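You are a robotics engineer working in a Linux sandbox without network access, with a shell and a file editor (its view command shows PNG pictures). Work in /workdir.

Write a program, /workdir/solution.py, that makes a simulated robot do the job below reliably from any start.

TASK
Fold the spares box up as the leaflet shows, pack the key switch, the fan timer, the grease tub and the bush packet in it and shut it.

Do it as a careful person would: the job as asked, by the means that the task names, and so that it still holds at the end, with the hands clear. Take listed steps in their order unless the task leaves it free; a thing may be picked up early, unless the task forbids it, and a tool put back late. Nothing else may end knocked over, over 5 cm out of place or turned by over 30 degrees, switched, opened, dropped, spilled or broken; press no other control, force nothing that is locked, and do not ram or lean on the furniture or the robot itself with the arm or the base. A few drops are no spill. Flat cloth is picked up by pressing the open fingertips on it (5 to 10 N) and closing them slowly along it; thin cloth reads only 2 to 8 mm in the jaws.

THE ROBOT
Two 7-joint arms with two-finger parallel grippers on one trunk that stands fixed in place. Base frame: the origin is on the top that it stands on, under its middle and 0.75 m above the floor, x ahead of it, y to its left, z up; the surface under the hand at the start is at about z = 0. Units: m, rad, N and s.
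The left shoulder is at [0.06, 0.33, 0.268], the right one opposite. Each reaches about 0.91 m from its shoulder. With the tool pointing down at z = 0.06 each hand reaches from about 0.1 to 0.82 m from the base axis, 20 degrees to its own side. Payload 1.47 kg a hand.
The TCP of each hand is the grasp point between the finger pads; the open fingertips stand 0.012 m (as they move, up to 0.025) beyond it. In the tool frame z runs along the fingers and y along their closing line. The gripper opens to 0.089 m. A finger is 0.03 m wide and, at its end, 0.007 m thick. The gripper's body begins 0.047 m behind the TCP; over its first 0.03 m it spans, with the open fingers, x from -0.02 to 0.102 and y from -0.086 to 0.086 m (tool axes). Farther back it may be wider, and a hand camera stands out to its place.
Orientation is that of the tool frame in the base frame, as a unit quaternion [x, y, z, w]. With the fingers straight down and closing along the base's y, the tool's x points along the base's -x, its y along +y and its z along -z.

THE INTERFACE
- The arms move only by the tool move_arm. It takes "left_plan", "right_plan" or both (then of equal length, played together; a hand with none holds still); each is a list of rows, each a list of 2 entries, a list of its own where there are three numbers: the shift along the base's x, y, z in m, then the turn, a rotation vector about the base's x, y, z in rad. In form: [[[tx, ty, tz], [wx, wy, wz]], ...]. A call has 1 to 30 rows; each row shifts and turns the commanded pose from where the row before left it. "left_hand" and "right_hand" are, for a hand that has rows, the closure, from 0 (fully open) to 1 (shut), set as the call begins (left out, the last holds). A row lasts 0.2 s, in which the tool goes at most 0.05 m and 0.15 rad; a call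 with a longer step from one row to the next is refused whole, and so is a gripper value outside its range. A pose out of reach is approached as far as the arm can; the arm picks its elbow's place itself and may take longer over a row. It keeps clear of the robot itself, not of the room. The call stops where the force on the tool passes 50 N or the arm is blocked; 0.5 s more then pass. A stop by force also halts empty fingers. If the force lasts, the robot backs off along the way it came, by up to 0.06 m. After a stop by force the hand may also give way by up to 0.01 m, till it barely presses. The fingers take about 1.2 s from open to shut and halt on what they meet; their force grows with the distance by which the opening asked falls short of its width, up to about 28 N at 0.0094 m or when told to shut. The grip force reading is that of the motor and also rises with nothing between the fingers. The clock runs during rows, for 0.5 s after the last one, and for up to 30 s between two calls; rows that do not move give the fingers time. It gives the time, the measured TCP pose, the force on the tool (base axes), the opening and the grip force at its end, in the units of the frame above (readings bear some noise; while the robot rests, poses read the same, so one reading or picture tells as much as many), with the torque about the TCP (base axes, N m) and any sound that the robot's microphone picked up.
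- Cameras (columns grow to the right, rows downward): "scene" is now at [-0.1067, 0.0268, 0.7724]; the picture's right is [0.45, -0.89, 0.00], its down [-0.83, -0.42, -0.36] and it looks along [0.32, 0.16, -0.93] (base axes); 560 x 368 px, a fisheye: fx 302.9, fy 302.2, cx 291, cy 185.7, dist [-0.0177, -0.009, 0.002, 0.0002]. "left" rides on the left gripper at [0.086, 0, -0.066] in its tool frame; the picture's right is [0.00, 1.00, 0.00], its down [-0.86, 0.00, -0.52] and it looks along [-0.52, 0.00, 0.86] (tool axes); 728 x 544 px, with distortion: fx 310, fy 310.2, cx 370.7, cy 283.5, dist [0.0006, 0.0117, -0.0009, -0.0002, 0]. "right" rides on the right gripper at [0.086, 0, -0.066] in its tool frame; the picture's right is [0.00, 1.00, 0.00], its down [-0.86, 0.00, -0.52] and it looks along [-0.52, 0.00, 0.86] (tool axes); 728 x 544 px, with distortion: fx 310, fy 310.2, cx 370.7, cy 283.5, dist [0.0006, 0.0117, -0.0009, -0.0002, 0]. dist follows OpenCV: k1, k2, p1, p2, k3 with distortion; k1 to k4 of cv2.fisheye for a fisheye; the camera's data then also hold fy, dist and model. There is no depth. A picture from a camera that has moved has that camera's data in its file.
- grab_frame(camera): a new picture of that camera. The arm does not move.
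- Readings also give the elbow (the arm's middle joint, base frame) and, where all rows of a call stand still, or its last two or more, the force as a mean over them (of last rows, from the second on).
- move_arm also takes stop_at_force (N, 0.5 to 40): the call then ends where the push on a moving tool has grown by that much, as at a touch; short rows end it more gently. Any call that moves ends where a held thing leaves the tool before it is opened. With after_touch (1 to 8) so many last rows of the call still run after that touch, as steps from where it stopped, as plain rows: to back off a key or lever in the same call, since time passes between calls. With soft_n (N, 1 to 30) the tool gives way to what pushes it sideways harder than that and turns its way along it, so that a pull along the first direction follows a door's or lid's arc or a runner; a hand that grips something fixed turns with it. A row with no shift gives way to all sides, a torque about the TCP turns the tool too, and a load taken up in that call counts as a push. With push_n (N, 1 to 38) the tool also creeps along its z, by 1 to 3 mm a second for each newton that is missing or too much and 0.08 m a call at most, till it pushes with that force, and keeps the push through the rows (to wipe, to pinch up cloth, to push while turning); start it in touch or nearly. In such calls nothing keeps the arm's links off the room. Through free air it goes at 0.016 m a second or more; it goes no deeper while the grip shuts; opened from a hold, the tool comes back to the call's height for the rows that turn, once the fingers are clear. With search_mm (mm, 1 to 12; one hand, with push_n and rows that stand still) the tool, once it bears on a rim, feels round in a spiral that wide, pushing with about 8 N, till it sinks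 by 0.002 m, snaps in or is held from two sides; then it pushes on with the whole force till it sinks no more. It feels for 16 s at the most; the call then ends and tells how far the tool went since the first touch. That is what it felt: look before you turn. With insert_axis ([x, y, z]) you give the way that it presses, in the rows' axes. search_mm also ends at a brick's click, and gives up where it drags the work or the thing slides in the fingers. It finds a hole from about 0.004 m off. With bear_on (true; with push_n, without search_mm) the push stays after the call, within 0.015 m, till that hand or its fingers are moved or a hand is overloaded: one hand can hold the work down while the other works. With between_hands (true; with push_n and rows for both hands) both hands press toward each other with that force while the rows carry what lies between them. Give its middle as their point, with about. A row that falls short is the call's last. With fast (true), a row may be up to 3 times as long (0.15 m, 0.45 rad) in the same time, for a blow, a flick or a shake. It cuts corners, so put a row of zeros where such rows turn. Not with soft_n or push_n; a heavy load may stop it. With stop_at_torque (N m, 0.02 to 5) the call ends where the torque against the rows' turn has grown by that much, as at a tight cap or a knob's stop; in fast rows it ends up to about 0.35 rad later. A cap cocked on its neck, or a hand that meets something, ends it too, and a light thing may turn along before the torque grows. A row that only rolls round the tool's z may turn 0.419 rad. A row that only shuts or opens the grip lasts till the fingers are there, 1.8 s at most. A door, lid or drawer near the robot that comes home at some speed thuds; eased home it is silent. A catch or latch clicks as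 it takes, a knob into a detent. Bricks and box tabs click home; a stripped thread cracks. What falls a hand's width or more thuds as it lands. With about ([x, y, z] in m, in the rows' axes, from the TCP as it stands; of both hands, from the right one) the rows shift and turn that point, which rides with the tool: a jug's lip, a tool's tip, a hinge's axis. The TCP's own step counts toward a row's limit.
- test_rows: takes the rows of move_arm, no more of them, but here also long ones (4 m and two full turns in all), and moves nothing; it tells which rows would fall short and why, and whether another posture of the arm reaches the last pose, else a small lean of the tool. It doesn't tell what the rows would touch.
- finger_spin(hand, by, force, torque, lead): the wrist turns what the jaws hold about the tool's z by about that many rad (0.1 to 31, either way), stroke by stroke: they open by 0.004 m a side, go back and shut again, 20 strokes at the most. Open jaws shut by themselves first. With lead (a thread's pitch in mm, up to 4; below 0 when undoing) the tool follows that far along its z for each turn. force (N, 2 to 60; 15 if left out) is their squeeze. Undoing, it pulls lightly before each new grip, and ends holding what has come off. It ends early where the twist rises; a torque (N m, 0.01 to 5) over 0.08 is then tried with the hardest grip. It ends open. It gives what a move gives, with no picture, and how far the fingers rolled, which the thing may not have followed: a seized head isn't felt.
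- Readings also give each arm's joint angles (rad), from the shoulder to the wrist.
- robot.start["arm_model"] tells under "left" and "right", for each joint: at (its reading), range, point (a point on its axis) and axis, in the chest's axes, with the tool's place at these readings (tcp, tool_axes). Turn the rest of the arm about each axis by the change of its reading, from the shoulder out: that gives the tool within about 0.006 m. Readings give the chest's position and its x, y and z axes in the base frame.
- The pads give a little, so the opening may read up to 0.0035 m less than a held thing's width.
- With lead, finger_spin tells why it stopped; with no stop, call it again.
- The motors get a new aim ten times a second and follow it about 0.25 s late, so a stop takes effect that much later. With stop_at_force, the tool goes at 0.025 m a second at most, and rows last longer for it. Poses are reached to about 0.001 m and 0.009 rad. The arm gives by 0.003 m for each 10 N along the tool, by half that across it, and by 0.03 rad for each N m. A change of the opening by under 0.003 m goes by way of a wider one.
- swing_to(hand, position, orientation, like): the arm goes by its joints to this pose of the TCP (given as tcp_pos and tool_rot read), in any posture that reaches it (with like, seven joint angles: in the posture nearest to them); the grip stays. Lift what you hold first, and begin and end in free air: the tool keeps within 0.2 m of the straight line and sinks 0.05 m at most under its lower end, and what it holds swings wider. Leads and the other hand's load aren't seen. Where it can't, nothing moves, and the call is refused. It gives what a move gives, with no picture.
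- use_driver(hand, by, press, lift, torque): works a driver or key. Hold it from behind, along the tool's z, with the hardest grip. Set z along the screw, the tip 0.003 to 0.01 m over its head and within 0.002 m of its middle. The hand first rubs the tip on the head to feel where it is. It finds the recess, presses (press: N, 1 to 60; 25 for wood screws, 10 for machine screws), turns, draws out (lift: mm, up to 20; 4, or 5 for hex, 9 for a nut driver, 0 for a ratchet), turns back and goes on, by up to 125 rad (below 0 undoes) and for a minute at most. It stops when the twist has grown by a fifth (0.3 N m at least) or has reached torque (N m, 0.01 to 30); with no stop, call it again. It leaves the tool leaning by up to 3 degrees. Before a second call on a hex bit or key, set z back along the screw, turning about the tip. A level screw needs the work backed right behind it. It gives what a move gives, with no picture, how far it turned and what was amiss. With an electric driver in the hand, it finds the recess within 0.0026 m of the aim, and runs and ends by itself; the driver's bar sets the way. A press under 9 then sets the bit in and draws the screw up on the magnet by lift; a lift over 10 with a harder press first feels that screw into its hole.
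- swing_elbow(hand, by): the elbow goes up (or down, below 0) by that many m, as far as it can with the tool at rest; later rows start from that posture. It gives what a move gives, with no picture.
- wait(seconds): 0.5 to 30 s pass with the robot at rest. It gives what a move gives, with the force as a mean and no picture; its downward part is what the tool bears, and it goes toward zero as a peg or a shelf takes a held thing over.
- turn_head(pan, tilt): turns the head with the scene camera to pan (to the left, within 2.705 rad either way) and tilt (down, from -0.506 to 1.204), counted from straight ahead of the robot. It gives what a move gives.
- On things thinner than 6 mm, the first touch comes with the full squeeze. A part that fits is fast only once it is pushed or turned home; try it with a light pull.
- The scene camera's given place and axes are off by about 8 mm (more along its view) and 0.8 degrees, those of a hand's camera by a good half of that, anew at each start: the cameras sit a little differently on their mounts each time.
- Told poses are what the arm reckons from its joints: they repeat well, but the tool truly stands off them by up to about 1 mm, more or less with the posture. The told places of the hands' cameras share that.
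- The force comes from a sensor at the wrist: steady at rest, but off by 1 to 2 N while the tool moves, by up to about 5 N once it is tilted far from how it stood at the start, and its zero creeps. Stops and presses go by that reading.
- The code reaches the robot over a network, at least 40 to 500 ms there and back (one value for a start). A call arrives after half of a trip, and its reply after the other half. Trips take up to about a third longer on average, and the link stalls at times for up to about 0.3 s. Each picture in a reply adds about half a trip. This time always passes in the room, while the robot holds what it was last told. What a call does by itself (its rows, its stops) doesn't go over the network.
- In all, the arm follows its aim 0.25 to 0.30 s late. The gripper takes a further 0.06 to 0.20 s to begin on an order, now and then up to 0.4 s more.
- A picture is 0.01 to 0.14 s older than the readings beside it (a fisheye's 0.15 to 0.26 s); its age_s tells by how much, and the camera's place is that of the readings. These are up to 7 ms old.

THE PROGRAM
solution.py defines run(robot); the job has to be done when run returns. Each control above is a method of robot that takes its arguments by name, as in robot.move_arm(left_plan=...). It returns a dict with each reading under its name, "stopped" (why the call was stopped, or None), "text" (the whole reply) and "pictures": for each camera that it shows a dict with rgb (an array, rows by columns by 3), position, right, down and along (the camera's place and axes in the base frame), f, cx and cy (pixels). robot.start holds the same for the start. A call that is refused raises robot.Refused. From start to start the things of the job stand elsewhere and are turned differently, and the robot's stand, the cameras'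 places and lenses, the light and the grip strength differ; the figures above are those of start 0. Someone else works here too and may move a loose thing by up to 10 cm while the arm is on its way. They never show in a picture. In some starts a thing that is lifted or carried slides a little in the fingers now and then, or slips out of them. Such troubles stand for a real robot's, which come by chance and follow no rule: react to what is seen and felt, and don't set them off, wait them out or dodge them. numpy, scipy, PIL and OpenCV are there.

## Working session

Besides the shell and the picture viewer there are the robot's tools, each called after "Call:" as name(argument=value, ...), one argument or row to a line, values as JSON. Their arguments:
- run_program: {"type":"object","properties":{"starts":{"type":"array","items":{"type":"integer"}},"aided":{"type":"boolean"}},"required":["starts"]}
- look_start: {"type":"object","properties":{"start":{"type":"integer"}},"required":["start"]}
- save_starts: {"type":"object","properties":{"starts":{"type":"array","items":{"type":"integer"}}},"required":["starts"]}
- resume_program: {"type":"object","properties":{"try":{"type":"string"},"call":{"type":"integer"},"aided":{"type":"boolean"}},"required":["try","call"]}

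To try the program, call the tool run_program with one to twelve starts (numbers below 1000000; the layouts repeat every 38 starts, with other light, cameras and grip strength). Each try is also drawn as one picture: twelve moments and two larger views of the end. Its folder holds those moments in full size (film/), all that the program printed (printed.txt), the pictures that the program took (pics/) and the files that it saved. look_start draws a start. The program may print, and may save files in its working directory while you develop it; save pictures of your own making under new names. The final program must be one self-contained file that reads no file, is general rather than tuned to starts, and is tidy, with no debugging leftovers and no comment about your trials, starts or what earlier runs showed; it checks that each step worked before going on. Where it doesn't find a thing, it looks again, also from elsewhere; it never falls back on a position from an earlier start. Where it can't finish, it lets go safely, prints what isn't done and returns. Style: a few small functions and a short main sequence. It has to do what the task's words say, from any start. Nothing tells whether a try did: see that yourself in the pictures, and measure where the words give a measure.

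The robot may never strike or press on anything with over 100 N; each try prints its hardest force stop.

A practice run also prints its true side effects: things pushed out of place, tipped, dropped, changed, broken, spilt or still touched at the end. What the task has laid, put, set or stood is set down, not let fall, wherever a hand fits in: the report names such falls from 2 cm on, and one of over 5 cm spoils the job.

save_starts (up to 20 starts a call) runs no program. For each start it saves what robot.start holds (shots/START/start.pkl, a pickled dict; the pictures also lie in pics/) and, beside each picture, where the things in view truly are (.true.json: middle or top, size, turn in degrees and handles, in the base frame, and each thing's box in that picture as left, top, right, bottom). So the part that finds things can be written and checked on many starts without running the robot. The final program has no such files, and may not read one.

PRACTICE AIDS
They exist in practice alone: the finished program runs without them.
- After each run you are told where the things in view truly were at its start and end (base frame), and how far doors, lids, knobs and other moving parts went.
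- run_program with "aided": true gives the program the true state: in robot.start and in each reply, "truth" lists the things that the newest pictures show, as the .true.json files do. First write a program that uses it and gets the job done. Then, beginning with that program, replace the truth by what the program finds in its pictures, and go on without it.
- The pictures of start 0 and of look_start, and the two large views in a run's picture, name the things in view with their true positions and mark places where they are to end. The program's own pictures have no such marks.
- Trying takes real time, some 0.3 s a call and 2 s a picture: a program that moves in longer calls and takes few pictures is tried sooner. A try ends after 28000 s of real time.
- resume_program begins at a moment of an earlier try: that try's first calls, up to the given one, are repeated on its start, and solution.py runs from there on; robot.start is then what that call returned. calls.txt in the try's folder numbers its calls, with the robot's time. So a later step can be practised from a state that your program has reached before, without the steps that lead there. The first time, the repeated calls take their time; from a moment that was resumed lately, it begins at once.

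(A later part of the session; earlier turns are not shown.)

```bash
cd /workdir && cat src/28_bench.py src/40_pack.py src/90_main.py dev/shim.py dev/mk.sh dev/sum.sh dev/e15.py
```

```text
class Bench:
    """What the robot knows: the box's place and folds, the free room, and how its cameras sit."""

    def __init__(self, arms):
        self.arms, self.box, self.folds, self.tray, self.room, self.lost = arms, None, {}, None, None, {}
        self.mounts = {camera: np.zeros(6) for camera in (LEFT, RIGHT, 'scene')}

    def view(self, camera):
        return View(self.arms.robot.grab_frame(camera=camera)['pictures'][camera], self.mounts[camera], camera)

    def pose(self, xy, z, azimuth, lean=(0, 0)):
        return place(self.box, xy, z, azimuth, lean)

    def leaning(self, hand, spots, lean=(0, 0), toward=None, least=NEAREST):
        """Adds to the lean till the wrist is far enough from its own base at these spots of the box frame."""
        away = np.array(spots) - turned(BASES[hand] - self.box[:2], -self.box[2])
        toward = away.mean(0) if toward is None else np.array(toward) * np.sign(away.mean(0) @ toward)
        leans = lean + np.arange(28)[:, None] * toward / np.linalg.norm(toward)
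        wrists = away + WRIST * np.sin(np.radians(leans))[:, None]
        return leans[np.minimum(np.linalg.norm(wrists, axis=2).min(1), least).argmax()]

    def survey(self):
        """Looks over the whole table from several places."""
        arms, views = self.arms, []
        arms.play({hand: [arms.raised(hand, HIGH), np.array([min(pose[0], 320), pose[1], HIGH, *pose[3:]])]
                   for hand, pose in arms.aim.items()}, width=0)
        arms.reply.update(arms.robot.turn_head(pan=0.0, tilt=1.2))
        for x, y, azimuth in ((280, 260, -150), (330, 340, 0), (300, 120, 0)):
            arms.hover({RIGHT: np.array([x, -y, HIGH, -azimuth, 0, 0]), LEFT: np.array([x, y, HIGH, azimuth, 0, 0])},
                       by_joints=not views)
            views += [self.view(camera) for camera in (LEFT, RIGHT, 'scene')[:2 + (y > 300)]]
        self.box, self.tray = search_box(views, self.folds, self.box), search_tray(views)
        self.room = free_room([view for view in views if view.camera['model'] != 'fisheye'],
                              self.box, self.folds, self.tray)
        log('survey', self.box, true_box(), self.tray)

    def update(self, views, name='', slack=1):
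        """Takes the box's place, and the named fold, from the views; tells whether the box could be made out."""
        states = LID_STATES if name in LID_STATES[0] else [{name: angle} for angle in ANGLES]

        def fit(guess):
            box, folds, quality = fit_box(views, guess, self.folds, slack)
            if name.endswith(' ear'):
                folds[name] = ear_angle(views, box, folds, name)
            elif name:
                box, folds, quality = fit_box(views, box, likeliest_folds(views, box, folds, states), slack / 2)
            report(self, box, folds, quality)
            return box, folds, quality

        fits = [fit(self.box)]
        if fits[0][2] < 0.75:
            fits.append(fit(search_box(views, self.folds, self.box)))
        box, folds, quality = max(fits, key=lambda found: found[2])
        if quality > 0.6:
            self.box = box
            self.folds.update({part: folds[part] for part in states[0] if part})
        return quality > 0.6

    def glance(self):
        """Finds the flat blank from where the hands are, even with a camera that is not yet calibrated."""
        return any(self.update([self.view(hand)], slack=3) for hand in (RIGHT, LEFT))

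    def look(self, name=''):
        """Looks at the box with both hands from above, and measures the named fold."""
        for _ in range(3):
            self.arms.hover({LEFT: self.pose((0, 55), HIGH, 90), RIGHT: self.pose((0, -155), HIGH, -90)})
            if self.update([self.view(LEFT), self.view(RIGHT)], name):
                return
            self.survey()
        raise Unfinished('the box cannot be made out')

    def calibrate(self, hand):
        """Finds how the hand's camera sits from views of the flat blank from all round."""
        side, views = 1 if hand == LEFT else -1, []
        for azimuth in (90, -30, -150):
            self.arms.hover({OTHER[hand]: self.pose((20, -50 - 240 * side), HIGH, -90 * side),
                             hand: self.pose((max(10, 305 - self.box[0]), -50 + 30 * side), 190, azimuth * side)})
            views.append(self.view(hand))
        box, _, quality = fit_box(views, self.box, {}, slack=3)
        log('calibrate', hand, views[0].mount * [1, 1, 1, 10, 10, 10], box, true_box(), 100 * quality)
        if quality > 0.6:
            self.box, self.mounts[hand] = box, views[0].mount
        return quality > 0.6


CARRY = 72.0


def grip_on(found, azimuth, z):
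    return np.array([*found[:2], z, azimuth, *lean_off(LEFT, found[:2])])


def grip_azimuths(found, period):
    """The ways in which the left hand can take a thing; first those with room for its camera and level jaws."""
    def cost(azimuth):
        room = distance(np.array([*BASES.values(), (0, 0)]), found[:2] + 100 * unit(azimuth)).min()
        return max(200 - room, 0) + abs(azimuth - 90) / 10 + abs(lean_off(LEFT, found[:2]) @ unit(azimuth + 90))

    azimuths = np.arange(found[2] % period - 180, 180, period)
    return sorted(azimuths[(np.abs(azimuths) < 130) & (np.abs(azimuths - heading(LEFT, found[:2])) < 155)], key=cost)


def find_thing(bench, thing, around, attempt):
    """Looks for a thing near a place, from another side at each attempt."""
    bearing = heading(LEFT, around[:2])
    spot = BASES[LEFT] + max(distance(around[:2], BASES[LEFT]) + 40, 240) * unit(bearing)
    azimuth = min(bearing + (0, -70, 60)[attempt % 3], 120)
    bench.arms.hover({LEFT: np.array([min(spot[0], 380), spot[1], HIGH, azimuth, 0, 0]),
                      RIGHT: bench.pose((20, -290), HIGH, -90)})
    return search_thing([bench.view(LEFT)], thing, around, 230)


def reach_for(bench, thing, found, attempt):
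    """Brings the left hand down over a thing, looking again on the way; gives the pose to grip it in."""
    for turn in range(4):
        if found is None:
            break
        azimuths = grip_azimuths(found, thing.period)
        above = grip_on(found, azimuths[(attempt + 1) // 2 % len(azimuths)], 130)
        bench.arms.travel({LEFT: above}, z=130, width=thing.width + (22, 9)[attempt % 2])
        found = search_thing([bench.view(LEFT)], thing, found, 150)
        if found is None:
            break
        twist = (found[2] - above[3] + thing.period / 2) % thing.period - thing.period / 2
        shift = distance(found[:2], above[:2])
        if shift < 20 and abs(twist) < 20:
            bench.arms.move(LEFT, grip_on(found, above[3] + twist, 54))
            if still_there(bench.view(LEFT), thing, found) or turn > 1 and shift < 6:
                on_tray = np.abs(turned(found[:2] - bench.tray[:2], -bench.tray[2])).max() < 100
                return grip_on(found, above[3] + twist, 6 + (TRAY_FLOOR if on_tray else CARD))
    return None


def holds(arms):
    return 15 < arms.width(LEFT) < 60


def take(arms, grip):
    """Grips a thing from above and lifts it; tells whether it is in the jaws."""
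    opening = arms.width(LEFT)
    arms.touch(LEFT, grip + [0, 0, np.hypot(*grip[4:]) / 4, 0, 0, 0], force=4, step=5)
    log('down', grip, arms.pose(LEFT)[2], arms.force(LEFT))
    if arms.pose(LEFT)[2] < grip[2] + 8:
        arms.move(LEFT, *[arms.aim[LEFT]] * 5, width=0)
        log('grip', arms.width(LEFT), arms.force(LEFT))
        if holds(arms):
            arms.move(LEFT, arms.raised(LEFT, CARRY), step=15)
            return holds(arms)
        let_go(arms, LEFT, opening)
    return False


def lower(arms, pose):
    """Carries what the left hand holds over the pose and lowers it; tells whether it came to stand there."""
    arms.lift(LEFT, CARRY)
    way = np.linspace(arms.aim[LEFT], [*pose[:2], CARRY, *pose[3:]], 7)[1:]
    arrived = arms.move(LEFT, *[kept_off(LEFT, point) for point in way[:-1]], way[-1], step=30)
    log('carried', arms.width(LEFT), arms.force(LEFT), arms.pose(LEFT))
    if arrived and holds(arms):
        arms.touch(LEFT, pose - [0, 0, 9, 0, 0, 0], force=4, step=5)
        log('set', arms.pose(LEFT)[2] - pose[2], arms.width(LEFT), arms.force(LEFT))
    return holds(arms) and arms.pose(LEFT)[2] < pose[2] + 12


def pack(bench, name, attempt):
    """Tries to put one thing in its place in the box, and else puts it back; tells whether it is packed."""
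    mark(bench, name)
    arms, thing, packed = bench.arms, THINGS[name], False
    grip = reach_for(bench, thing, find_thing(bench, thing, bench.lost.get(name, bench.tray), attempt), attempt)
    truly(name, grip)
    if grip is not None and take(arms, grip):
        packed = lower(arms, bench.pose(thing.slot, CARD + 6, 90, (0, grip[4:] @ unit(grip[3]))))
        if not packed and holds(arms):
            lower(arms, grip)
        bench.lost[name] = arms.pose(LEFT)
        let_go(arms, LEFT, arms.width(LEFT) + 8)
    arms.lift(LEFT, HIGH)
    bench.look()
    truly(name, bench.pose(thing.slot, 0, 90))
    return packed


def pack_things(bench):
    """Packs the things in turn; one that is hemmed in waits till the others are gone."""
    rest = list(THINGS)
    for first in range(0, 8, 2):
        rest = [name for name in rest if not (pack(bench, name, first) or pack(bench, name, first + 1))]
    if rest:
        raise Unfinished('the ' + ' and the '.join(rest) + ' could not be packed')


def fold_box(bench):
    for name in ('far side', 'near side'):
        fold(bench, name, fold_side, 87, 82)
    for name in ('near back ear', 'far back ear', 'far front ear', 'near front ear'):
        fold(bench, name, fold_ear, 91, 86)
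    fold_front(bench)
    fold(bench, 'far wing', fold_wing, 90, 80)
    fold(bench, 'tuck', fold_tuck, 82, 68)
    fold(bench, 'near wing', fold_wing, 90, 80)
    fold(bench, 'back wall', lift_lid, 20, 15, ['lid'])
    fold(bench, 'back wall', raise_back, 44, 30)


def run(robot):
    bench = Bench(Arms(robot))
    try:
        prepare(bench)
        fold_box(bench)
        pack_things(bench)
        fold(bench, 'lid', shut_lid, 91, 172, ['back wall'])
        log('DONE')
    except Unfinished as trouble:
        log('NOT DONE', trouble)
        print('Not done:', trouble)

# ---- development shim
import json, pickle, base64, zlib, traceback
np.set_printoptions(precision=1, suppress=True, linewidth=170)
LOG = open('log.txt', 'w', buffering=1); RAW = open('raw.txt', 'w', buffering=1)
CALLS = [0]; CLOCK = [0]; TRUTH = {}; FRESH = {}
def log(*a):
    print(f'[{CALLS[0]}]', *[np.round(x, 1) if isinstance(x, (float, np.floating, np.ndarray)) else x for x in a], file=LOG)
class Spy:
    def __init__(s, r, first=0): s.r = r; s.start = r.start; s.Refused = r.Refused; CALLS[0] = first; s.note(r.start)
    def note(s, r):
        CLOCK[0] = r.get('clock', CLOCK[0])
        for t in r.get('truth') or []: TRUTH[t['name'].replace('spares box ', '')] = t; FRESH[t['name'].replace('spares box ', '')] = CALLS[0]
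    def __getattr__(s, name):
        def f(**kw):
            r = getattr(s.r, name)(**kw); CALLS[0] += 1; s.note(r)
            print(json.dumps(dict({k: v for k, v in r.items() if k not in ('pictures', 'text', 'arm_model')}, call=CALLS[0], name=name, opts={k: v for k, v in kw.items() if 'plan' not in k}), default=lambda o: o.tolist()), file=RAW)
            if name != 'grab_frame':
                for l in r['text'].split('\n'):
                    if l and not l.startswith(('clock', 'left_', 'right_', 'chest', 'head', 'left joints', 'right joints')) and 'changed by as much as was asked' not in l and 'stops so far' not in l: log('  >', l[:200])
            return r
        return f
SHORT = {'left side': 'far side', 'right side': 'near side', 'left front ear': 'far front ear', 'right front ear': 'near front ear', 'left back ear': 'far back ear', 'right back ear': 'near back ear', 'front wall': 'front wall', 'wall top': 'wall top', 'inner wall': 'inner wall',
         'back wall': 'back wall', 'lid': 'lid', 'left lid wing': 'far wing', 'right lid wing': 'near wing', 'lid flap': 'tuck'}
def abbr(n): return ''.join(w[0] for w in n.split()).upper()
def true_folds(age=3): return {SHORT[n]: t['now'] for n, t in TRUTH.items() if n in SHORT and CALLS[0] - FRESH[n] <= age}
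def snap(arms, cam, quiet=False):
    arms.robot.grab_frame(camera=cam)
    if not quiet: log('   snap', true_box(), *[f'{abbr(n)}={a:.0f}' for n, a in sorted(true_folds(0).items()) if abs(a) > 0.9 and n in ('back wall', 'lid', 'tuck', 'far wing', 'near wing', 'wall top')])
    return True
def true_box():
    t = TRUTH.get('spares box')
    return np.array([t['centre'][0] * 1000, t['centre'][1] * 1000, t['yaw'] % 360 - 180]) if t else np.zeros(3)
def report(bench, box, folds, quality):
    T = true_folds(); err = box - true_box(); err[2] = (err[2] + 180) % 360 - 180
    log(f'  fit q={100 * quality:.0f}', box, 'err', err if TRUTH else '', *[f'{abbr(n)}={folds.get(n, 0):.0f}/{T[n]:.0f}' if n in T else f'{abbr(n)}={folds[n]:.0f}' for n in PANELS if folds.get(n) or abs(T.get(n, 0)) > 2])
def mark(bench, name):
    log('==', name, f't={CLOCK[0]:.0f}')
    state = dict(bench.__dict__, arms=None, room=np.clip(bench.room, -120, 120).astype(np.int8), aim=bench.arms.aim)
    open(f'state_{CALLS[0]}.txt', 'w').write(base64.b64encode(zlib.compress(pickle.dumps(state))).decode())
def restored(robot, call, text):
    bench = Bench(Arms(Spy(robot, call))); state = pickle.loads(zlib.decompress(base64.b64decode(text))); state.pop('aim')
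    bench.__dict__.update(state, arms=bench.arms, room=state['room'].astype(float)); return bench
def truly(name, pose):
    t = TRUTH.get(name)
    if t and pose is not None:
        d = turned(np.array(t['centre'][:2]) * 1000 - pose[:2], -pose[3]); per = THINGS[name].period
        log('  truly', name, 'along/across', d, 'yaw', (t['yaw'] - pose[3] + per / 2) % per - per / 2, 'z', t['foot_top_z'], 'tilt', t['tilt'], 'age', CALLS[0] - FRESH[name])
#!/bin/bash
# mk.sh            : whole program with logging
# mk.sh eN TRY CALL: dev/eN.py defines go(bench); resumes from the state marked at CALL of TRY
cd /workdir; cat src/*.py dev/shim.py > solution.py
if [ -z "$1" ]; then printf '\n_run = run\ndef run(robot):\n    _run(Spy(robot))\n' >> solution.py
elif [ -z "$2" ]; then cat dev/$1.py >> solution.py; printf '\ndef run(robot):\n    go(Bench(Arms(Spy(robot))))\n' >> solution.py
else cat dev/$1.py >> solution.py; printf '\ndef run(robot):\n    go(restored(robot, %s, "%s"))\n' $3 "$(cat runs/$2/state_$3.txt)" >> solution.py; fi
python3 -c "import ast;ast.parse(open('solution.py').read())"
#!/bin/bash
# sum.sh RUN: one paragraph per start: steps with times, replies, outcome
for d in /workdir/runs/$1_*; do echo "--- ${d##*/}"; grep -E "==|DONE|  >|Error" $d/log.txt | sed -E 's/out of reach, approached as far as the arm can: row [0-9]+ \(row [0-9]+:/OOR/; s/; the commanded pose.*//; s/ +/ /g; s/== //; s/stopped in row [0-9]+/stop/; s/the force on the tool/F/' | grep -v -E "${2:-xxxx}" | cut -c1-95 | awk '{printf "%s|", $0} END {print ""}' | cut -c1-${3:-1500}; done
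def go(bench):
    try:
        fold(bench, 'lid', shut_lid, 91, 172, ['back wall']); log('DONE')
    except Unfinished as trouble:
        log('NOT DONE', trouble)
```

```bash
cd /workdir && cat src/20_vision.py src/24_table.py src/26_things.py
```

```text
def mirrored(points):
    return [(-x, y) for x, y in points][::-1]


def across(points):
    return points + mirrored(points)


def paired(name, parent, outward, hinge, outline):
    return {'far ' + name: (parent.replace('side', 'far side'), outward, hinge, outline),
            'near ' + name: (parent.replace('side', 'near side'), 180 - outward, hinge, mirrored(outline))}


# The blank in the box frame (x away from the robot, y toward the front wall).
# Each panel: what it hangs on, the direction it points in, its hinge's distance and its outline.
PANELS = {
    'base': (None, 0, 0, across([(86.5, -71.5), (86.5, 71.5)])),
    **paired('side', 'base', 0, 86.5, [(86.5, -69), (131, -69), (131, 69), (86.5, 69)]),
    **paired('front ear', 'side', 90, 68, [(89, 68), (129, 68), (129, 106.5), (119, 126.3), (89, 126.3)]),
    **paired('back ear', 'side', -90, 68, [(89, -120.3), (119, -120.3), (129, -100.5), (129, -68), (89, -68)]),
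    'front wall': ('base', 90, 71.5, across([(88, 71.5), (88, 117)])),
    'wall top': ('front wall', 90, 117, across([(88, 117), (84, 124)])),
    'inner wall': ('wall top', 90, 124, across([(83.5, 124), (80.3, 166), (63, 166), (61, 169), (32, 169), (30, 166)])),
    'back wall': ('base', -90, 71.5, across([(88, -117), (88, -71.5)])),
    'lid': ('back wall', -90, 117, across([(82, -249.5), (82, -117)])),
    **paired('wing', 'lid', 0, 82, [(82, -242), (118.4, -228), (118.4, -162), (109, -146), (99, -133), (82, -123)]),
    'tuck': ('lid', -90, 249.5, across([(65.3, -285.5), (76.3, -249.5)])),
}
CARD = 3.0
ANGLES = range(1, 100, 8)
LID_STATES = [{'back wall': wall, 'lid': lid} for wall in ANGLES for lid in ANGLES]


def ramp(values, low, high):
    return np.clip((values - low) / (high - low), 0, 1)


def rim(outline, spacing):
    """Points along an anticlockwise outline, with their outward normals."""
    points, normals = [], []
    for a, b in zip(np.array(outline), np.roll(outline, -1, 0)):
        length = np.linalg.norm(b - a)
        count = int(length / spacing) + 1
        points += [a + (b - a) * (i + 0.5) / count for i in range(count)]
        normals += [turned((b - a) / length, -90)] * count
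    return np.array(points), np.array(normals)


RIMS = {name: rim(panel[3], 4) for name, panel in PANELS.items()}


def panel_frames(box, folds):
    """For each panel the matrix that takes (x, y, off its middle plane, 1) to the base frame."""
    frames = {None: np.eye(4)}
    frames[None][:2, :2], frames[None][:3, 3] = turned(np.eye(2), -box[2]), [*box[:2], CARD / 2]
    for name, (parent, outward, hinge, _) in PANELS.items():
        out, bend = np.append(unit(outward), 0), np.eye(4)
        bend[:3, :3] = cv2.Rodrigues(np.array([out[1], -out[0], 0]) * np.radians(folds.get(name, 0.0)))[0]
        bend[:3, 3] = hinge * (out - bend[:3, :3] @ out)
        frames[name] = frames[parent] @ bend
    return frames


def on_panel(frame, xy, off=0.0):
    return np.asarray(xy, float) @ frame[:3, :2].T + off * frame[:3, 2] + frame[:3, 3]


class View:
    """A picture with its camera; mount corrects the camera's told place (mm) and axes (degrees)."""

    def __init__(self, picture, mount, name=None):
        self.name, self.camera, self.mount = name, picture, mount
        self.eye = 1000 * np.array(picture['position'])
        self.rgb = cv2.GaussianBlur(picture['rgb'].astype(np.float32), (0, 0), 0.7)
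        red, green, blue = np.log(self.rgb + 8).transpose(2, 0, 1)
        tint = np.dstack([red - blue, 2 * green - red - blue])
        self.light = self.rgb.max(2)
        greys = tint[(np.abs(tint).max(2) < 0.25) & (self.light > 90)]
        self.tint = tint - np.median(np.vstack([greys, np.zeros((500, 2), np.float32)]), 0)
        self.colour = np.linalg.norm(self.tint, axis=2)
        self.lines = ramp(self.light / (cv2.morphologyEx(self.light, cv2.MORPH_CLOSE, np.ones((9, 9))) + 1), 0.92, 0.6)
        self.white = ramp(self.colour, 0.42, 0.22) * ramp(self.light, 40, 60)
        self.wood = ramp(self.tint[..., 0], 0.22, 0.42) * (np.abs(self.tint[..., 1]) < 0.4)
        self.green = ramp(self.tint[..., 1], 0.25, 0.45) * (np.abs(self.tint[..., 0] + 0.25) < 0.45)

    def project(self, points):
        camera, k = self.camera, self.camera['dist']
        axes = cv2.Rodrigues(np.radians(self.mount[3:]))[0] @ [camera['right'], camera['down'], camera['along']]
        x, y, z = np.moveaxis((points - self.eye) @ axes.T + self.mount[:3], -1, 0)
        if camera['model'] == 'fisheye':
            angle = np.arctan2(np.hypot(x, y), z)
            scale = angle * np.polyval([*k[::-1], 1], angle ** 2) / (np.hypot(x, y) + 1e-9)
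            x, y = x * scale, y * scale
        else:
            x, y = np.clip([x, y] / np.maximum(z, 1), -2, 2)
            r2 = x * x + y * y
            scale = np.polyval([k[4], k[1], k[0], 1], r2) + 2 * (k[2] * y + k[3] * x)
            x, y = x * scale + k[3] * r2, y * scale + k[2] * r2
        return np.stack([camera['f'] * x + camera['cx'], camera['fy'] * y + camera['cy']], -1)

    def cover(self, polygons):
        mask = np.zeros(self.light.shape, np.float32)
        for polygon in polygons:
            cv2.fillPoly(mask, [np.round(16 * self.project(polygon)).astype(np.int32)], 1, shift=4)
        return mask


def sample(image, pixels):
    return cv2.remap(image, np.float32(pixels).reshape(len(pixels), -1, 2), None, cv2.INTER_LINEAR)


def find_edges(view, pixels, normals, reach):
    """Along each normal, the place where white card gives way to a colour, and whether there is one."""
    lines = pixels[:, None] + np.arange(-reach - 3, reach + 4)[:, None] * normals[:, None]
    white, colour, rgb = (sample(image, lines) for image in (view.white, view.colour, view.rgb))
    rise = colour[:, 5:-1] + colour[:, 6:] - colour[:, :-6] - colour[:, 1:-5]
    score = white[:, :-6] * white[:, 1:-5] * ramp(rise, 0.15, 0.6)
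    step = ramp(colour[:, 4:-2] - colour[:, 2:-4], -0.5, 0.5)
    best = np.argmax(score * step * (1 - 0.4 * np.abs(np.linspace(-1, 1, 2 * reach + 1))), 1)
    index = np.arange(len(pixels))
    window = rgb[index[:, None], best[:, None] + np.arange(7)]
    window -= window[:, -1:].copy()
    share = np.einsum('ijk,ik->ij', window, window[:, 0]) / (np.sum(window[:, 0] ** 2, 1)[:, None] + 1)
    offset = best - reach - 3.5 + np.clip(share, 0, 1).sum(1)
    return pixels + offset[:, None] * normals, score[index, best] > 0.3


def match_outline(view, box, folds, reach):
    """Pairs the box's expected silhouette with the picture's edges, but not on faces that the table tints."""
    frames = panel_frames(box, folds)
    faces = {name: CARD / 2 * np.sign((view.eye - frames[name][:3, 3]) @ frames[name][:3, 2]) for name in PANELS}
    outlines = {name: on_panel(frames[name], PANELS[name][3], faces[name]) for name in PANELS}
    tinted = [name for name in PANELS if faces[name] < 0 and frames[name][2, 2] > -0.3]
    cover, matches = view.cover(outlines.values()) + view.cover(map(outlines.get, tinted)), {}
    for name, (points, outward) in RIMS.items():
        pixels, along, beyond = (view.project(on_panel(frames[name], p, faces[name]))
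                                 for p in (points, points + turned(outward, 90), points + outward))
        normals = turned(along - pixels, 90) / (np.linalg.norm(along - pixels, axis=1)[:, None] + 1e-9)
        normals *= np.sign(np.sum(normals * (beyond - pixels), 1))[:, None]
        inside, *outside = sample(cover, pixels[:, None] + np.array([[-3], [3], [6]]) * normals[:, None]).T
        shown = (np.abs(inside - 1) < 0.1) & (sum(outside) < 0.1) & (sample(view.light, pixels)[:, 0] > 35)
        edges, found = find_edges(view, pixels, normals, reach)
        matches[name] = (faces[name], shown, found, edges, normals)
    return matches


def fit_box(views, box, folds, slack):
    """Fits the box's place and folds and, within slack, the mounts; also gives the share of the outline that fits."""
    names, mounts = [name for name in folds if folds[name]], {view.name: view.mount for view in views}
    start = np.concatenate([box, [folds[name] for name in names], *mounts.values()])
    spread = np.array([50, 50, 15] + [4] * len(names) + ([slack] * 3 + [slack / 10] * 3) * len(mounts))

    def unpack(values):
        fitted = dict(zip(mounts, values[3 + len(names):].reshape(-1, 6)))
        for view in views:
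            view.mount = fitted[view.name]
        return values[:3], {**folds, **dict(zip(names, values[3:]))}

    def misses(values):
        frames, gaps = panel_frames(*unpack(values)), []
        for view, matches in zip(views, pairings):
            points = np.vstack([on_panel(frames[name], RIMS[name][0], matches[name][0]) for name in PANELS])
            shown, found, edges, normals = (np.concatenate([m[i] for m in matches.values()]) for i in (1, 2, 3, 4))
            gaps.append(np.where(found, np.sum((edges - view.project(points)) * normals, 1), 99)[shown])
        return np.concatenate(gaps)

    values = start
    for reach in (22, 14, 8, 4, 4):
        pairings = [match_outline(view, *unpack(values), reach) for view in views]
        slopes = np.transpose([misses(values + 0.01 * step) - misses(values) for step in np.diag(spread)]) / 0.01
        for scale in (reach / 2, reach / 4, reach / 5):
            gaps = misses(values)
            weighted = slopes.T / (1 + (gaps / scale) ** 2) ** 2 / 4
            values = values - spread * np.linalg.solve(weighted @ slopes + np.eye(len(spread)),
                                                       weighted @ gaps + (values - start) / spread)
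    gaps = misses(values)
    return *unpack(values), np.sum(np.abs(gaps) < 2) / max(len(gaps), 80)


def ear_angle(views, box, folds, name):
    """The angle at which the views show the dark cut edge along the top of an ear."""
    edge = np.array([point for point, outward in zip(*RIMS[name]) if outward[0] * np.sign(point[0]) > 0.5])

    def merit(angle):
        points = on_panel(panel_frames(box, {**folds, name: angle})[name], edge)
        return sum(sample(view.lines, view.project(points))[:, 0] @ (np.abs(edge[:, 1]) - 68) for view in views)

    return max(range(-30, 116, 2), key=merit)


def likeliest_folds(views, box, folds, trials):
    """The folds as expected, unless one of the trials suits the views clearly better."""
    def merit(trial):
        matches = [match for view in views for match in match_outline(view, box, trial, 4).values()]
        return sum(np.sum(shown * (2 * found - 1)) for _, shown, found, _, _ in matches)

    trials = [{**folds, **trial} for trial in trials]
    merits = np.array([merit(trial) for trial in trials])
    log('scan', merit(folds), merits if len(merits) < 20 else merits.max())
    return trials[merits.argmax()] if merits.max() > merit(folds) + 10 else folds


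CELL = 4.0
GROUND = np.dstack(np.meshgrid(np.arange(-200, 700, CELL), np.arange(-800, 900, CELL), 0.0, indexing='ij'))
TRAY, TRAY_FLOOR = np.array(across([(100, -100), (100, 100)])), 8.0
BLANK = np.vstack([rim(panel[3], 40)[0] for panel in PANELS.values()])
FLAT_ROOM = np.vstack([BLANK, [(171, -45), (171, 45), (0, 207)]])
SIDED_ROOM = np.vstack([BLANK[BLANK[:, 0] < 119], [(140, -110), (140, 110), (-171, -40), (-171, 40), (0, 207)]])
EARED_ROOM = np.vstack([BLANK[np.abs(BLANK[:, 0]) < 119], [(-8, 207), (8, 207)]])
WALLED = np.vstack([rim(across([(88, -248), (88, 73)]), 25)[0], rim(PANELS['tuck'][3], 40)[0],
                    [(0, 95), (-118, -162), (-118, -228)]])
FAR_WING_ROOM = np.vstack([WALLED, [(118, -162), (118, -228), (155, -178)]])
NEAR_WING_ROOM = np.vstack([WALLED, [(-155, -178), (-25, -325), (100, 0), (100, -175)]])


def from_above(views, pick, z=0):
    """The most that any view shows of something at each cell of the table, at height z."""
    return np.max([sample(np.float32(pick(view)), view.project(GROUND + [0, 0, z])) for view in views], 0)


def box_outlines(folds):
    frames = panel_frames([0, 0, 0], folds)
    return [on_panel(frames[name], panel[3])[:, :2] for name, panel in PANELS.items()]


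def footprint(outlines, frame, corner=GROUND[0, 0, :2], shape=GROUND.shape[:2]):
    mask = np.zeros(shape, np.float32)
    for outline in outlines:
        cells = (frame[:2] + turned(outline, frame[2]) - corner) / CELL
        cv2.fillPoly(mask, [np.round(cells[:, ::-1]).astype(np.int32)], 1)
    return mask


def search_shape(evidence, outlines, yaws, margin=5, allowed=np.abs(GROUND[..., 0] - 220) <= 240):
    """The place on the table where a shape best fills the evidence for it, with none around it, and how well."""
    found = []
    for yaw in yaws:
        shape = footprint(outlines, np.array([0, 0, yaw]), -82 * CELL, (165, 165))
        border = cv2.dilate(shape, np.ones((2 * margin + 1,) * 2)) - shape
        score = cv2.filter2D(evidence, -1, (shape - 2 * border) / shape.sum(), borderType=cv2.BORDER_CONSTANT)
        score[~allowed] = -np.inf
        found.append((score.max(), *GROUND.reshape(-1, 3)[score.argmax(), :2], yaw))
    return np.array(max(found)[1:]), max(found)[0]


def search_box(views, folds, last):
    """The box's rough place; once it has folds, it is only sought near its last place."""
    evidence = np.where(from_above(views, lambda v: v.wood) > 0.5, -1, from_above(views, lambda v: v.white))
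    if not folds:
        return search_shape(evidence, box_outlines(folds), range(-180, 180, 3))[0]
    around = distance(GROUND[..., :2], last[:2]) < 130
    return search_shape(evidence, box_outlines(folds), last[2] + np.arange(-45, 46, 3), allowed=around)[0]


def search_tray(views):
    green, wood = (from_above(views, pick, TRAY_FLOOR) for pick in (lambda v: v.green, lambda v: v.wood))
    return search_shape(green - 0.3 * wood * (1 - green), [0.94 * TRAY], range(0, 90, 2))[0]


def free_room(views, box, folds, tray):
    """For each cell, how far the nearest of the other things on the table is (below 0 within one)."""
    own = cv2.dilate(footprint(box_outlines(folds), box), np.ones((7, 7))) > 0
    coloured = from_above(views, lambda v: (v.colour > 0.3) & (v.wood < 0.1)) > 0.5
    upright = (from_above(views, lambda v: v.white) > 0.5) & (GROUND[..., 0] > 390) & ~own
    taken = (coloured | upright) & (from_above(views, lambda v: v.wood) < 0.95)
    taken = ndimage.binary_closing(ndimage.binary_opening(taken, iterations=2), iterations=6)
    taken |= footprint([0.94 * TRAY], tray) > 0
    return CELL * (ndimage.distance_transform_edt(~taken) - ndimage.distance_transform_edt(taken)) - 12


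def spread_out(points, places):
    """Points of the box frame in the base frame, for each of many places of the box."""
    flat = np.asarray(points, float) @ [1, 1j]
    moved = flat * np.exp(1j * np.radians(places[..., 2:])) + places[..., :1] + 1j * places[..., 1:2]
    return np.stack([moved.real, moved.imag], -1)


def clearance(room, points, places):
    cells = np.clip((spread_out(points, places) - GROUND[0, 0, :2]) / CELL + 0.5, 0, np.array(room.shape) - 1)
    return room[cells[..., 0].astype(int), cells[..., 1].astype(int)].min(-1)


def best_place(room, points, wish):
    """A place with room for these points of the box frame: as near to the wished one as may be."""
    places = np.stack(np.meshgrid(np.arange(240, 380, 5), np.arange(-260, 261, 5), np.arange(-15, 16, 5)), -1)
    places = places.reshape(-1, 3).astype(float)
    cost = 8 * np.maximum(6 - clearance(room, points, places), 0) + np.abs(places - [*wish, 0]) @ [1, 0.5, 3]
    return places[cost.argmin()]


def slide_path(room, start, goal):
    """A short way for the flat blank that keeps it off the other things, as many places."""
    def lay(stops):
        ends = np.concatenate([np.broadcast_to(start, (len(stops), 1, 3)), stops,
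                               np.broadcast_to(goal, (len(stops), 1, 3))], 1)
        return np.concatenate([np.linspace(ends[:, i], ends[:, i + 1], 17, axis=1)[:, 1:] for i in range(3)], 1)

    random, best = np.random.default_rng(0), np.linspace(start, goal, 4)[1:3]
    for scatter in (90, 90, 60, 40, 25, 15):
        stops = best + random.normal(size=(400, 2, 3)) * [scatter, scatter, scatter / 3]
        stops[0] = best
        paths = lay(stops)
        steps = np.linalg.norm(np.diff(paths, axis=1, prepend=np.broadcast_to(start, (400, 1, 3))) * [1, 1, 2], axis=2)
        trouble = np.maximum(20 - clearance(room, BLANK, paths), 0) + np.maximum(120 - paths[..., 0], 0) / 4
        best = stops[np.argmin(np.sum(steps * (1 + (trouble / 8) ** 2), 1))]
    return np.vstack([start, lay(best[None])[0]])


def oblong(length, width):
    return across([(length / 2, -width / 2), (length / 2, width / 2)])


def pale(view):
    return ramp(view.colour, 0.28, 0.16) * ramp(view.light / (cv2.blur(view.light, (75, 75)) + 1), 1.0, 1.2)


def keys(view):
    return cv2.dilate(np.maximum(pale(view), ramp(-view.tint[..., 1], 0.2, 0.4)), np.ones((3, 3)))


def yellow(view):
    return ramp(view.tint @ [-0.35, 1], 0.01, 0.07) * ramp(view.tint @ [1, -1], 0.03, 0.12)


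def blue(view):
    matt = ramp(-view.tint[..., 0] - np.abs(view.tint[..., 1]), 0.1, 0.25)
    return np.maximum(matt, ndimage.binary_fill_holes(ndimage.binary_closing(matt > 0.5, iterations=6)))


# What marks a thing's top, the top's outline and height, the turn after which it looks the same,
# the thing's width between the jaws and its place in the box.
Thing = namedtuple('Thing', 'marks outline height period width slot')
THINGS = {
    'key switch': Thing(keys, oblong(64, 16), 26, 180, 26, (-56, -12)),
    'fan timer': Thing(pale, oblong(40, 40), 18, 90, 44, (-5, -38)),
    'grease tub': Thing(yellow, 21 * unit(np.arange(0, 360, 15)).T, 27, 30, 46, (-5, 19)),
    'bush packet': Thing(blue, oblong(53, 33), 18, 180, 36, (51, -10)),
}


def search_thing(views, thing, around, radius):
    """The place of a thing's top within the radius, or None where the views don't show one."""
    evidence = from_above(views, thing.marks, TRAY_FLOOR + thing.height)
    allowed = distance(GROUND[..., :2], around[:2]) < radius
    found, merit = search_shape(evidence, [thing.outline], range(0, thing.period, 5), 2, allowed)
    log('  thing', found, 100 * merit)
    return found if merit > 0.3 else None


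def still_there(view, thing, found):
    evidence = from_above([view], thing.marks, TRAY_FLOOR + thing.height)
    merit = search_shape(evidence, [thing.outline], found[2:], 0, distance(GROUND[..., :2], found[:2]) < 6)[1]
    log('  still', 100 * merit)
    return merit > 0.68
```

```bash
cd /workdir; grep -n -A45 "== lid" runs/045_start5/log.txt | cut -c1-200 | head -120
```

```text
201:[514] == lid t=940
202-[520] pressed [-4.2  1.3 11.8] [391.5 -10.8  46.5  89.1   5.   12.1]
203-[521] bear [-6.8  3.9 18.9] [391.6 -11.   46.3  88.9   5.1  12.2]
204-[523] under [ 0.4 -0.8 -0.8] [ 345.7 -289.5  100.   -90.9   -0.6  -39.8]
205-[524] behind [ 0.1 -1.  -0.3]
206-[525] upright [ 1.2 -3.5 -0.5]
207-[526]    snap [360. -88.  -1.] BW=91 FW=90 L=20 NW=90 T=79 WT=87
208-[527] lower 58 [ 0.3 -1.2  2.4] [-5.4  3.5 17.9]
209-[528]    snap [360. -88.  -1.] BW=91 FW=90 L=56 NW=90 T=79 WT=87
210-[531] lower 64 [ 1.  -1.9  1.9] [-1.3 -0.4 -0.7]
211-[532]    snap [360. -88.  -1.] BW=91 L=62 NW=90 T=79 WT=88
212-[534] lower 80 [-1.  -4.4  9.8] [-1.6  0.6 -0.6]
213-[535]    snap [360. -87.  -1.] BW=91 L=75 NW=89 T=102 WT=88
214-[537] pressed [-0.3 -1.3  3.5] 51.8
215-[543] scan -158 60
216-[543]   fit q=64 [362.2 -86.1  -1.5] err [ 2.2  0.9 -0.5] FS=90 NS=88 FFE=90/90 NFE=90/90 FBE=96 NBE=92 FW=89/89 WT=90/88 IW=90/92 BW=55/52 L=47/50 FW=88/90 NW=90/89 T=90/84
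217-[543] scan -167 72
218-[543]   fit q=65 [362.  -86.8  -1.5] err [ 2.   0.2 -0.5] FS=89 NS=88 FFE=90/90 NFE=90/90 FBE=96 NBE=92 FW=89/89 WT=90/88 IW=90/92 BW=55/52 L=47/50 FW=87/90 NW=90/89 T=90/84
219:[543] == lid t=980
220-[549] pressed [-4.1  0.8 11.1] [393.4 -10.   46.3  88.5   5.4  12.4]
221-[550] bear [-5.5  3.4 18. ] [393.4 -10.3  46.1  88.5   5.3  12.5]
222-[552] under [ 0.4 -0.5 -0.7] [ 348.1 -183.5  143.8  -91.6   -1.1  -40. ]
223-[553] behind [ 0.3 -0.8 -0.5]
224-[554] upright [ 0.3 -1.1  0.4]
225-[555]    snap [360. -87.  -2.] BW=68 FW=90 L=57 NW=89 T=84 WT=88
226-[556] lower 58 [ 1.3 -0.6  0.7] [-5.2  3.7 17.7]
227-[557]    snap [361. -87.  -2.] BW=84 L=66 NW=89 T=84 WT=88
228-[560] lower 64 [ 0.6 -0.7  0.8] [-1.   0.  -0.3]
229-[561]    snap [361. -87.  -2.] BW=84 L=72 NW=89 T=84 WT=88
230-[563] lower 80 [ 1.4 -0.6  3.8] [-1.   0.  -0.3]
231-[564]    snap [361. -87.  -2.] BW=87 L=88 NW=89 T=90 WT=88
232-[566] pressed [-0.2  1.1  2.9] 51.0
233-[572] scan -198 71
234-[572]   fit q=69 [360.5 -89.5  -1.6] err [-0.5 -2.5  0.4] FS=88 NS=90 FFE=90/90 NFE=90/90 FBE=96 NBE=92 FW=90/89 WT=90/88 IW=90/92 BW=54/52 L=56/56 FW=82/88 NW=84/88 T=85/84
235-[572] scan -196 70
236-[572]   fit q=71 [360.7 -89.2  -1.6] err [-0.3 -2.2  0.4] FS=88 NS=91 FFE=90/90 NFE=90/90 FBE=96 NBE=92 FW=90/89 WT=90/88 IW=90/92 BW=54/52 L=56/56 FW=82/88 NW=85/88 T=84/84
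237:[572] == lid t=1025
238-[578] pressed [-4.6  1.9 11.6] [392.2 -11.9  46.8  88.6   5.2  12.3]
239-[579] bear [-5.6  4.  17.6] [392.3 -12.4  46.7  88.5   5.1  12.4]
240-[581] under [ 0.3 -0.5 -0.2] [ 347.6 -173.7  141.5  -91.6   -1.1  -40. ]
241-[582] behind [ 0.2 -0.8 -0.3]
242-[583] upright [ 0.3 -1.3 -0.3]
243-[584]    snap [361. -88.  -2.] BW=64 L=61 NW=88 T=84 WT=88
244-[585] lower 58 [ 0.  -0.6  4.1] [-2.8  4.9 16.8]
245-[586]    snap [363. -87.  -2.] BW=84 L=63 NW=87 T=84 WT=88
246-[589] lower 64 [0.7 0.  1.3] [-1.2 -0.2 -0.6]
247-[590]    snap [363. -87.  -2.] BW=84 L=70 NW=87 T=84 WT=88
248-[592] lower 80 [-0.4 -2.6  7.2] [-1.2  1.3 -1. ]
249-[593]    snap [363. -87.  -2.] BW=86 L=82 NW=88 T=97 WT=88
250-[595] pressed [-0.1  0.9  3.2] 51.1
251-[601] scan 447 417
252-[601]   fit q=93 [364.6 -86.6  -2.8] err [ 1.6  0.4 -0.8] FS=91 NS=92 FFE=90/90 NFE=90/90 FBE=96 NBE=92 FW=92/89 WT=90/88 IW=90/91 BW=88/87 L=89/95 FW=90/88 NW=90/88 T=89/84
253-[601] DONE
```

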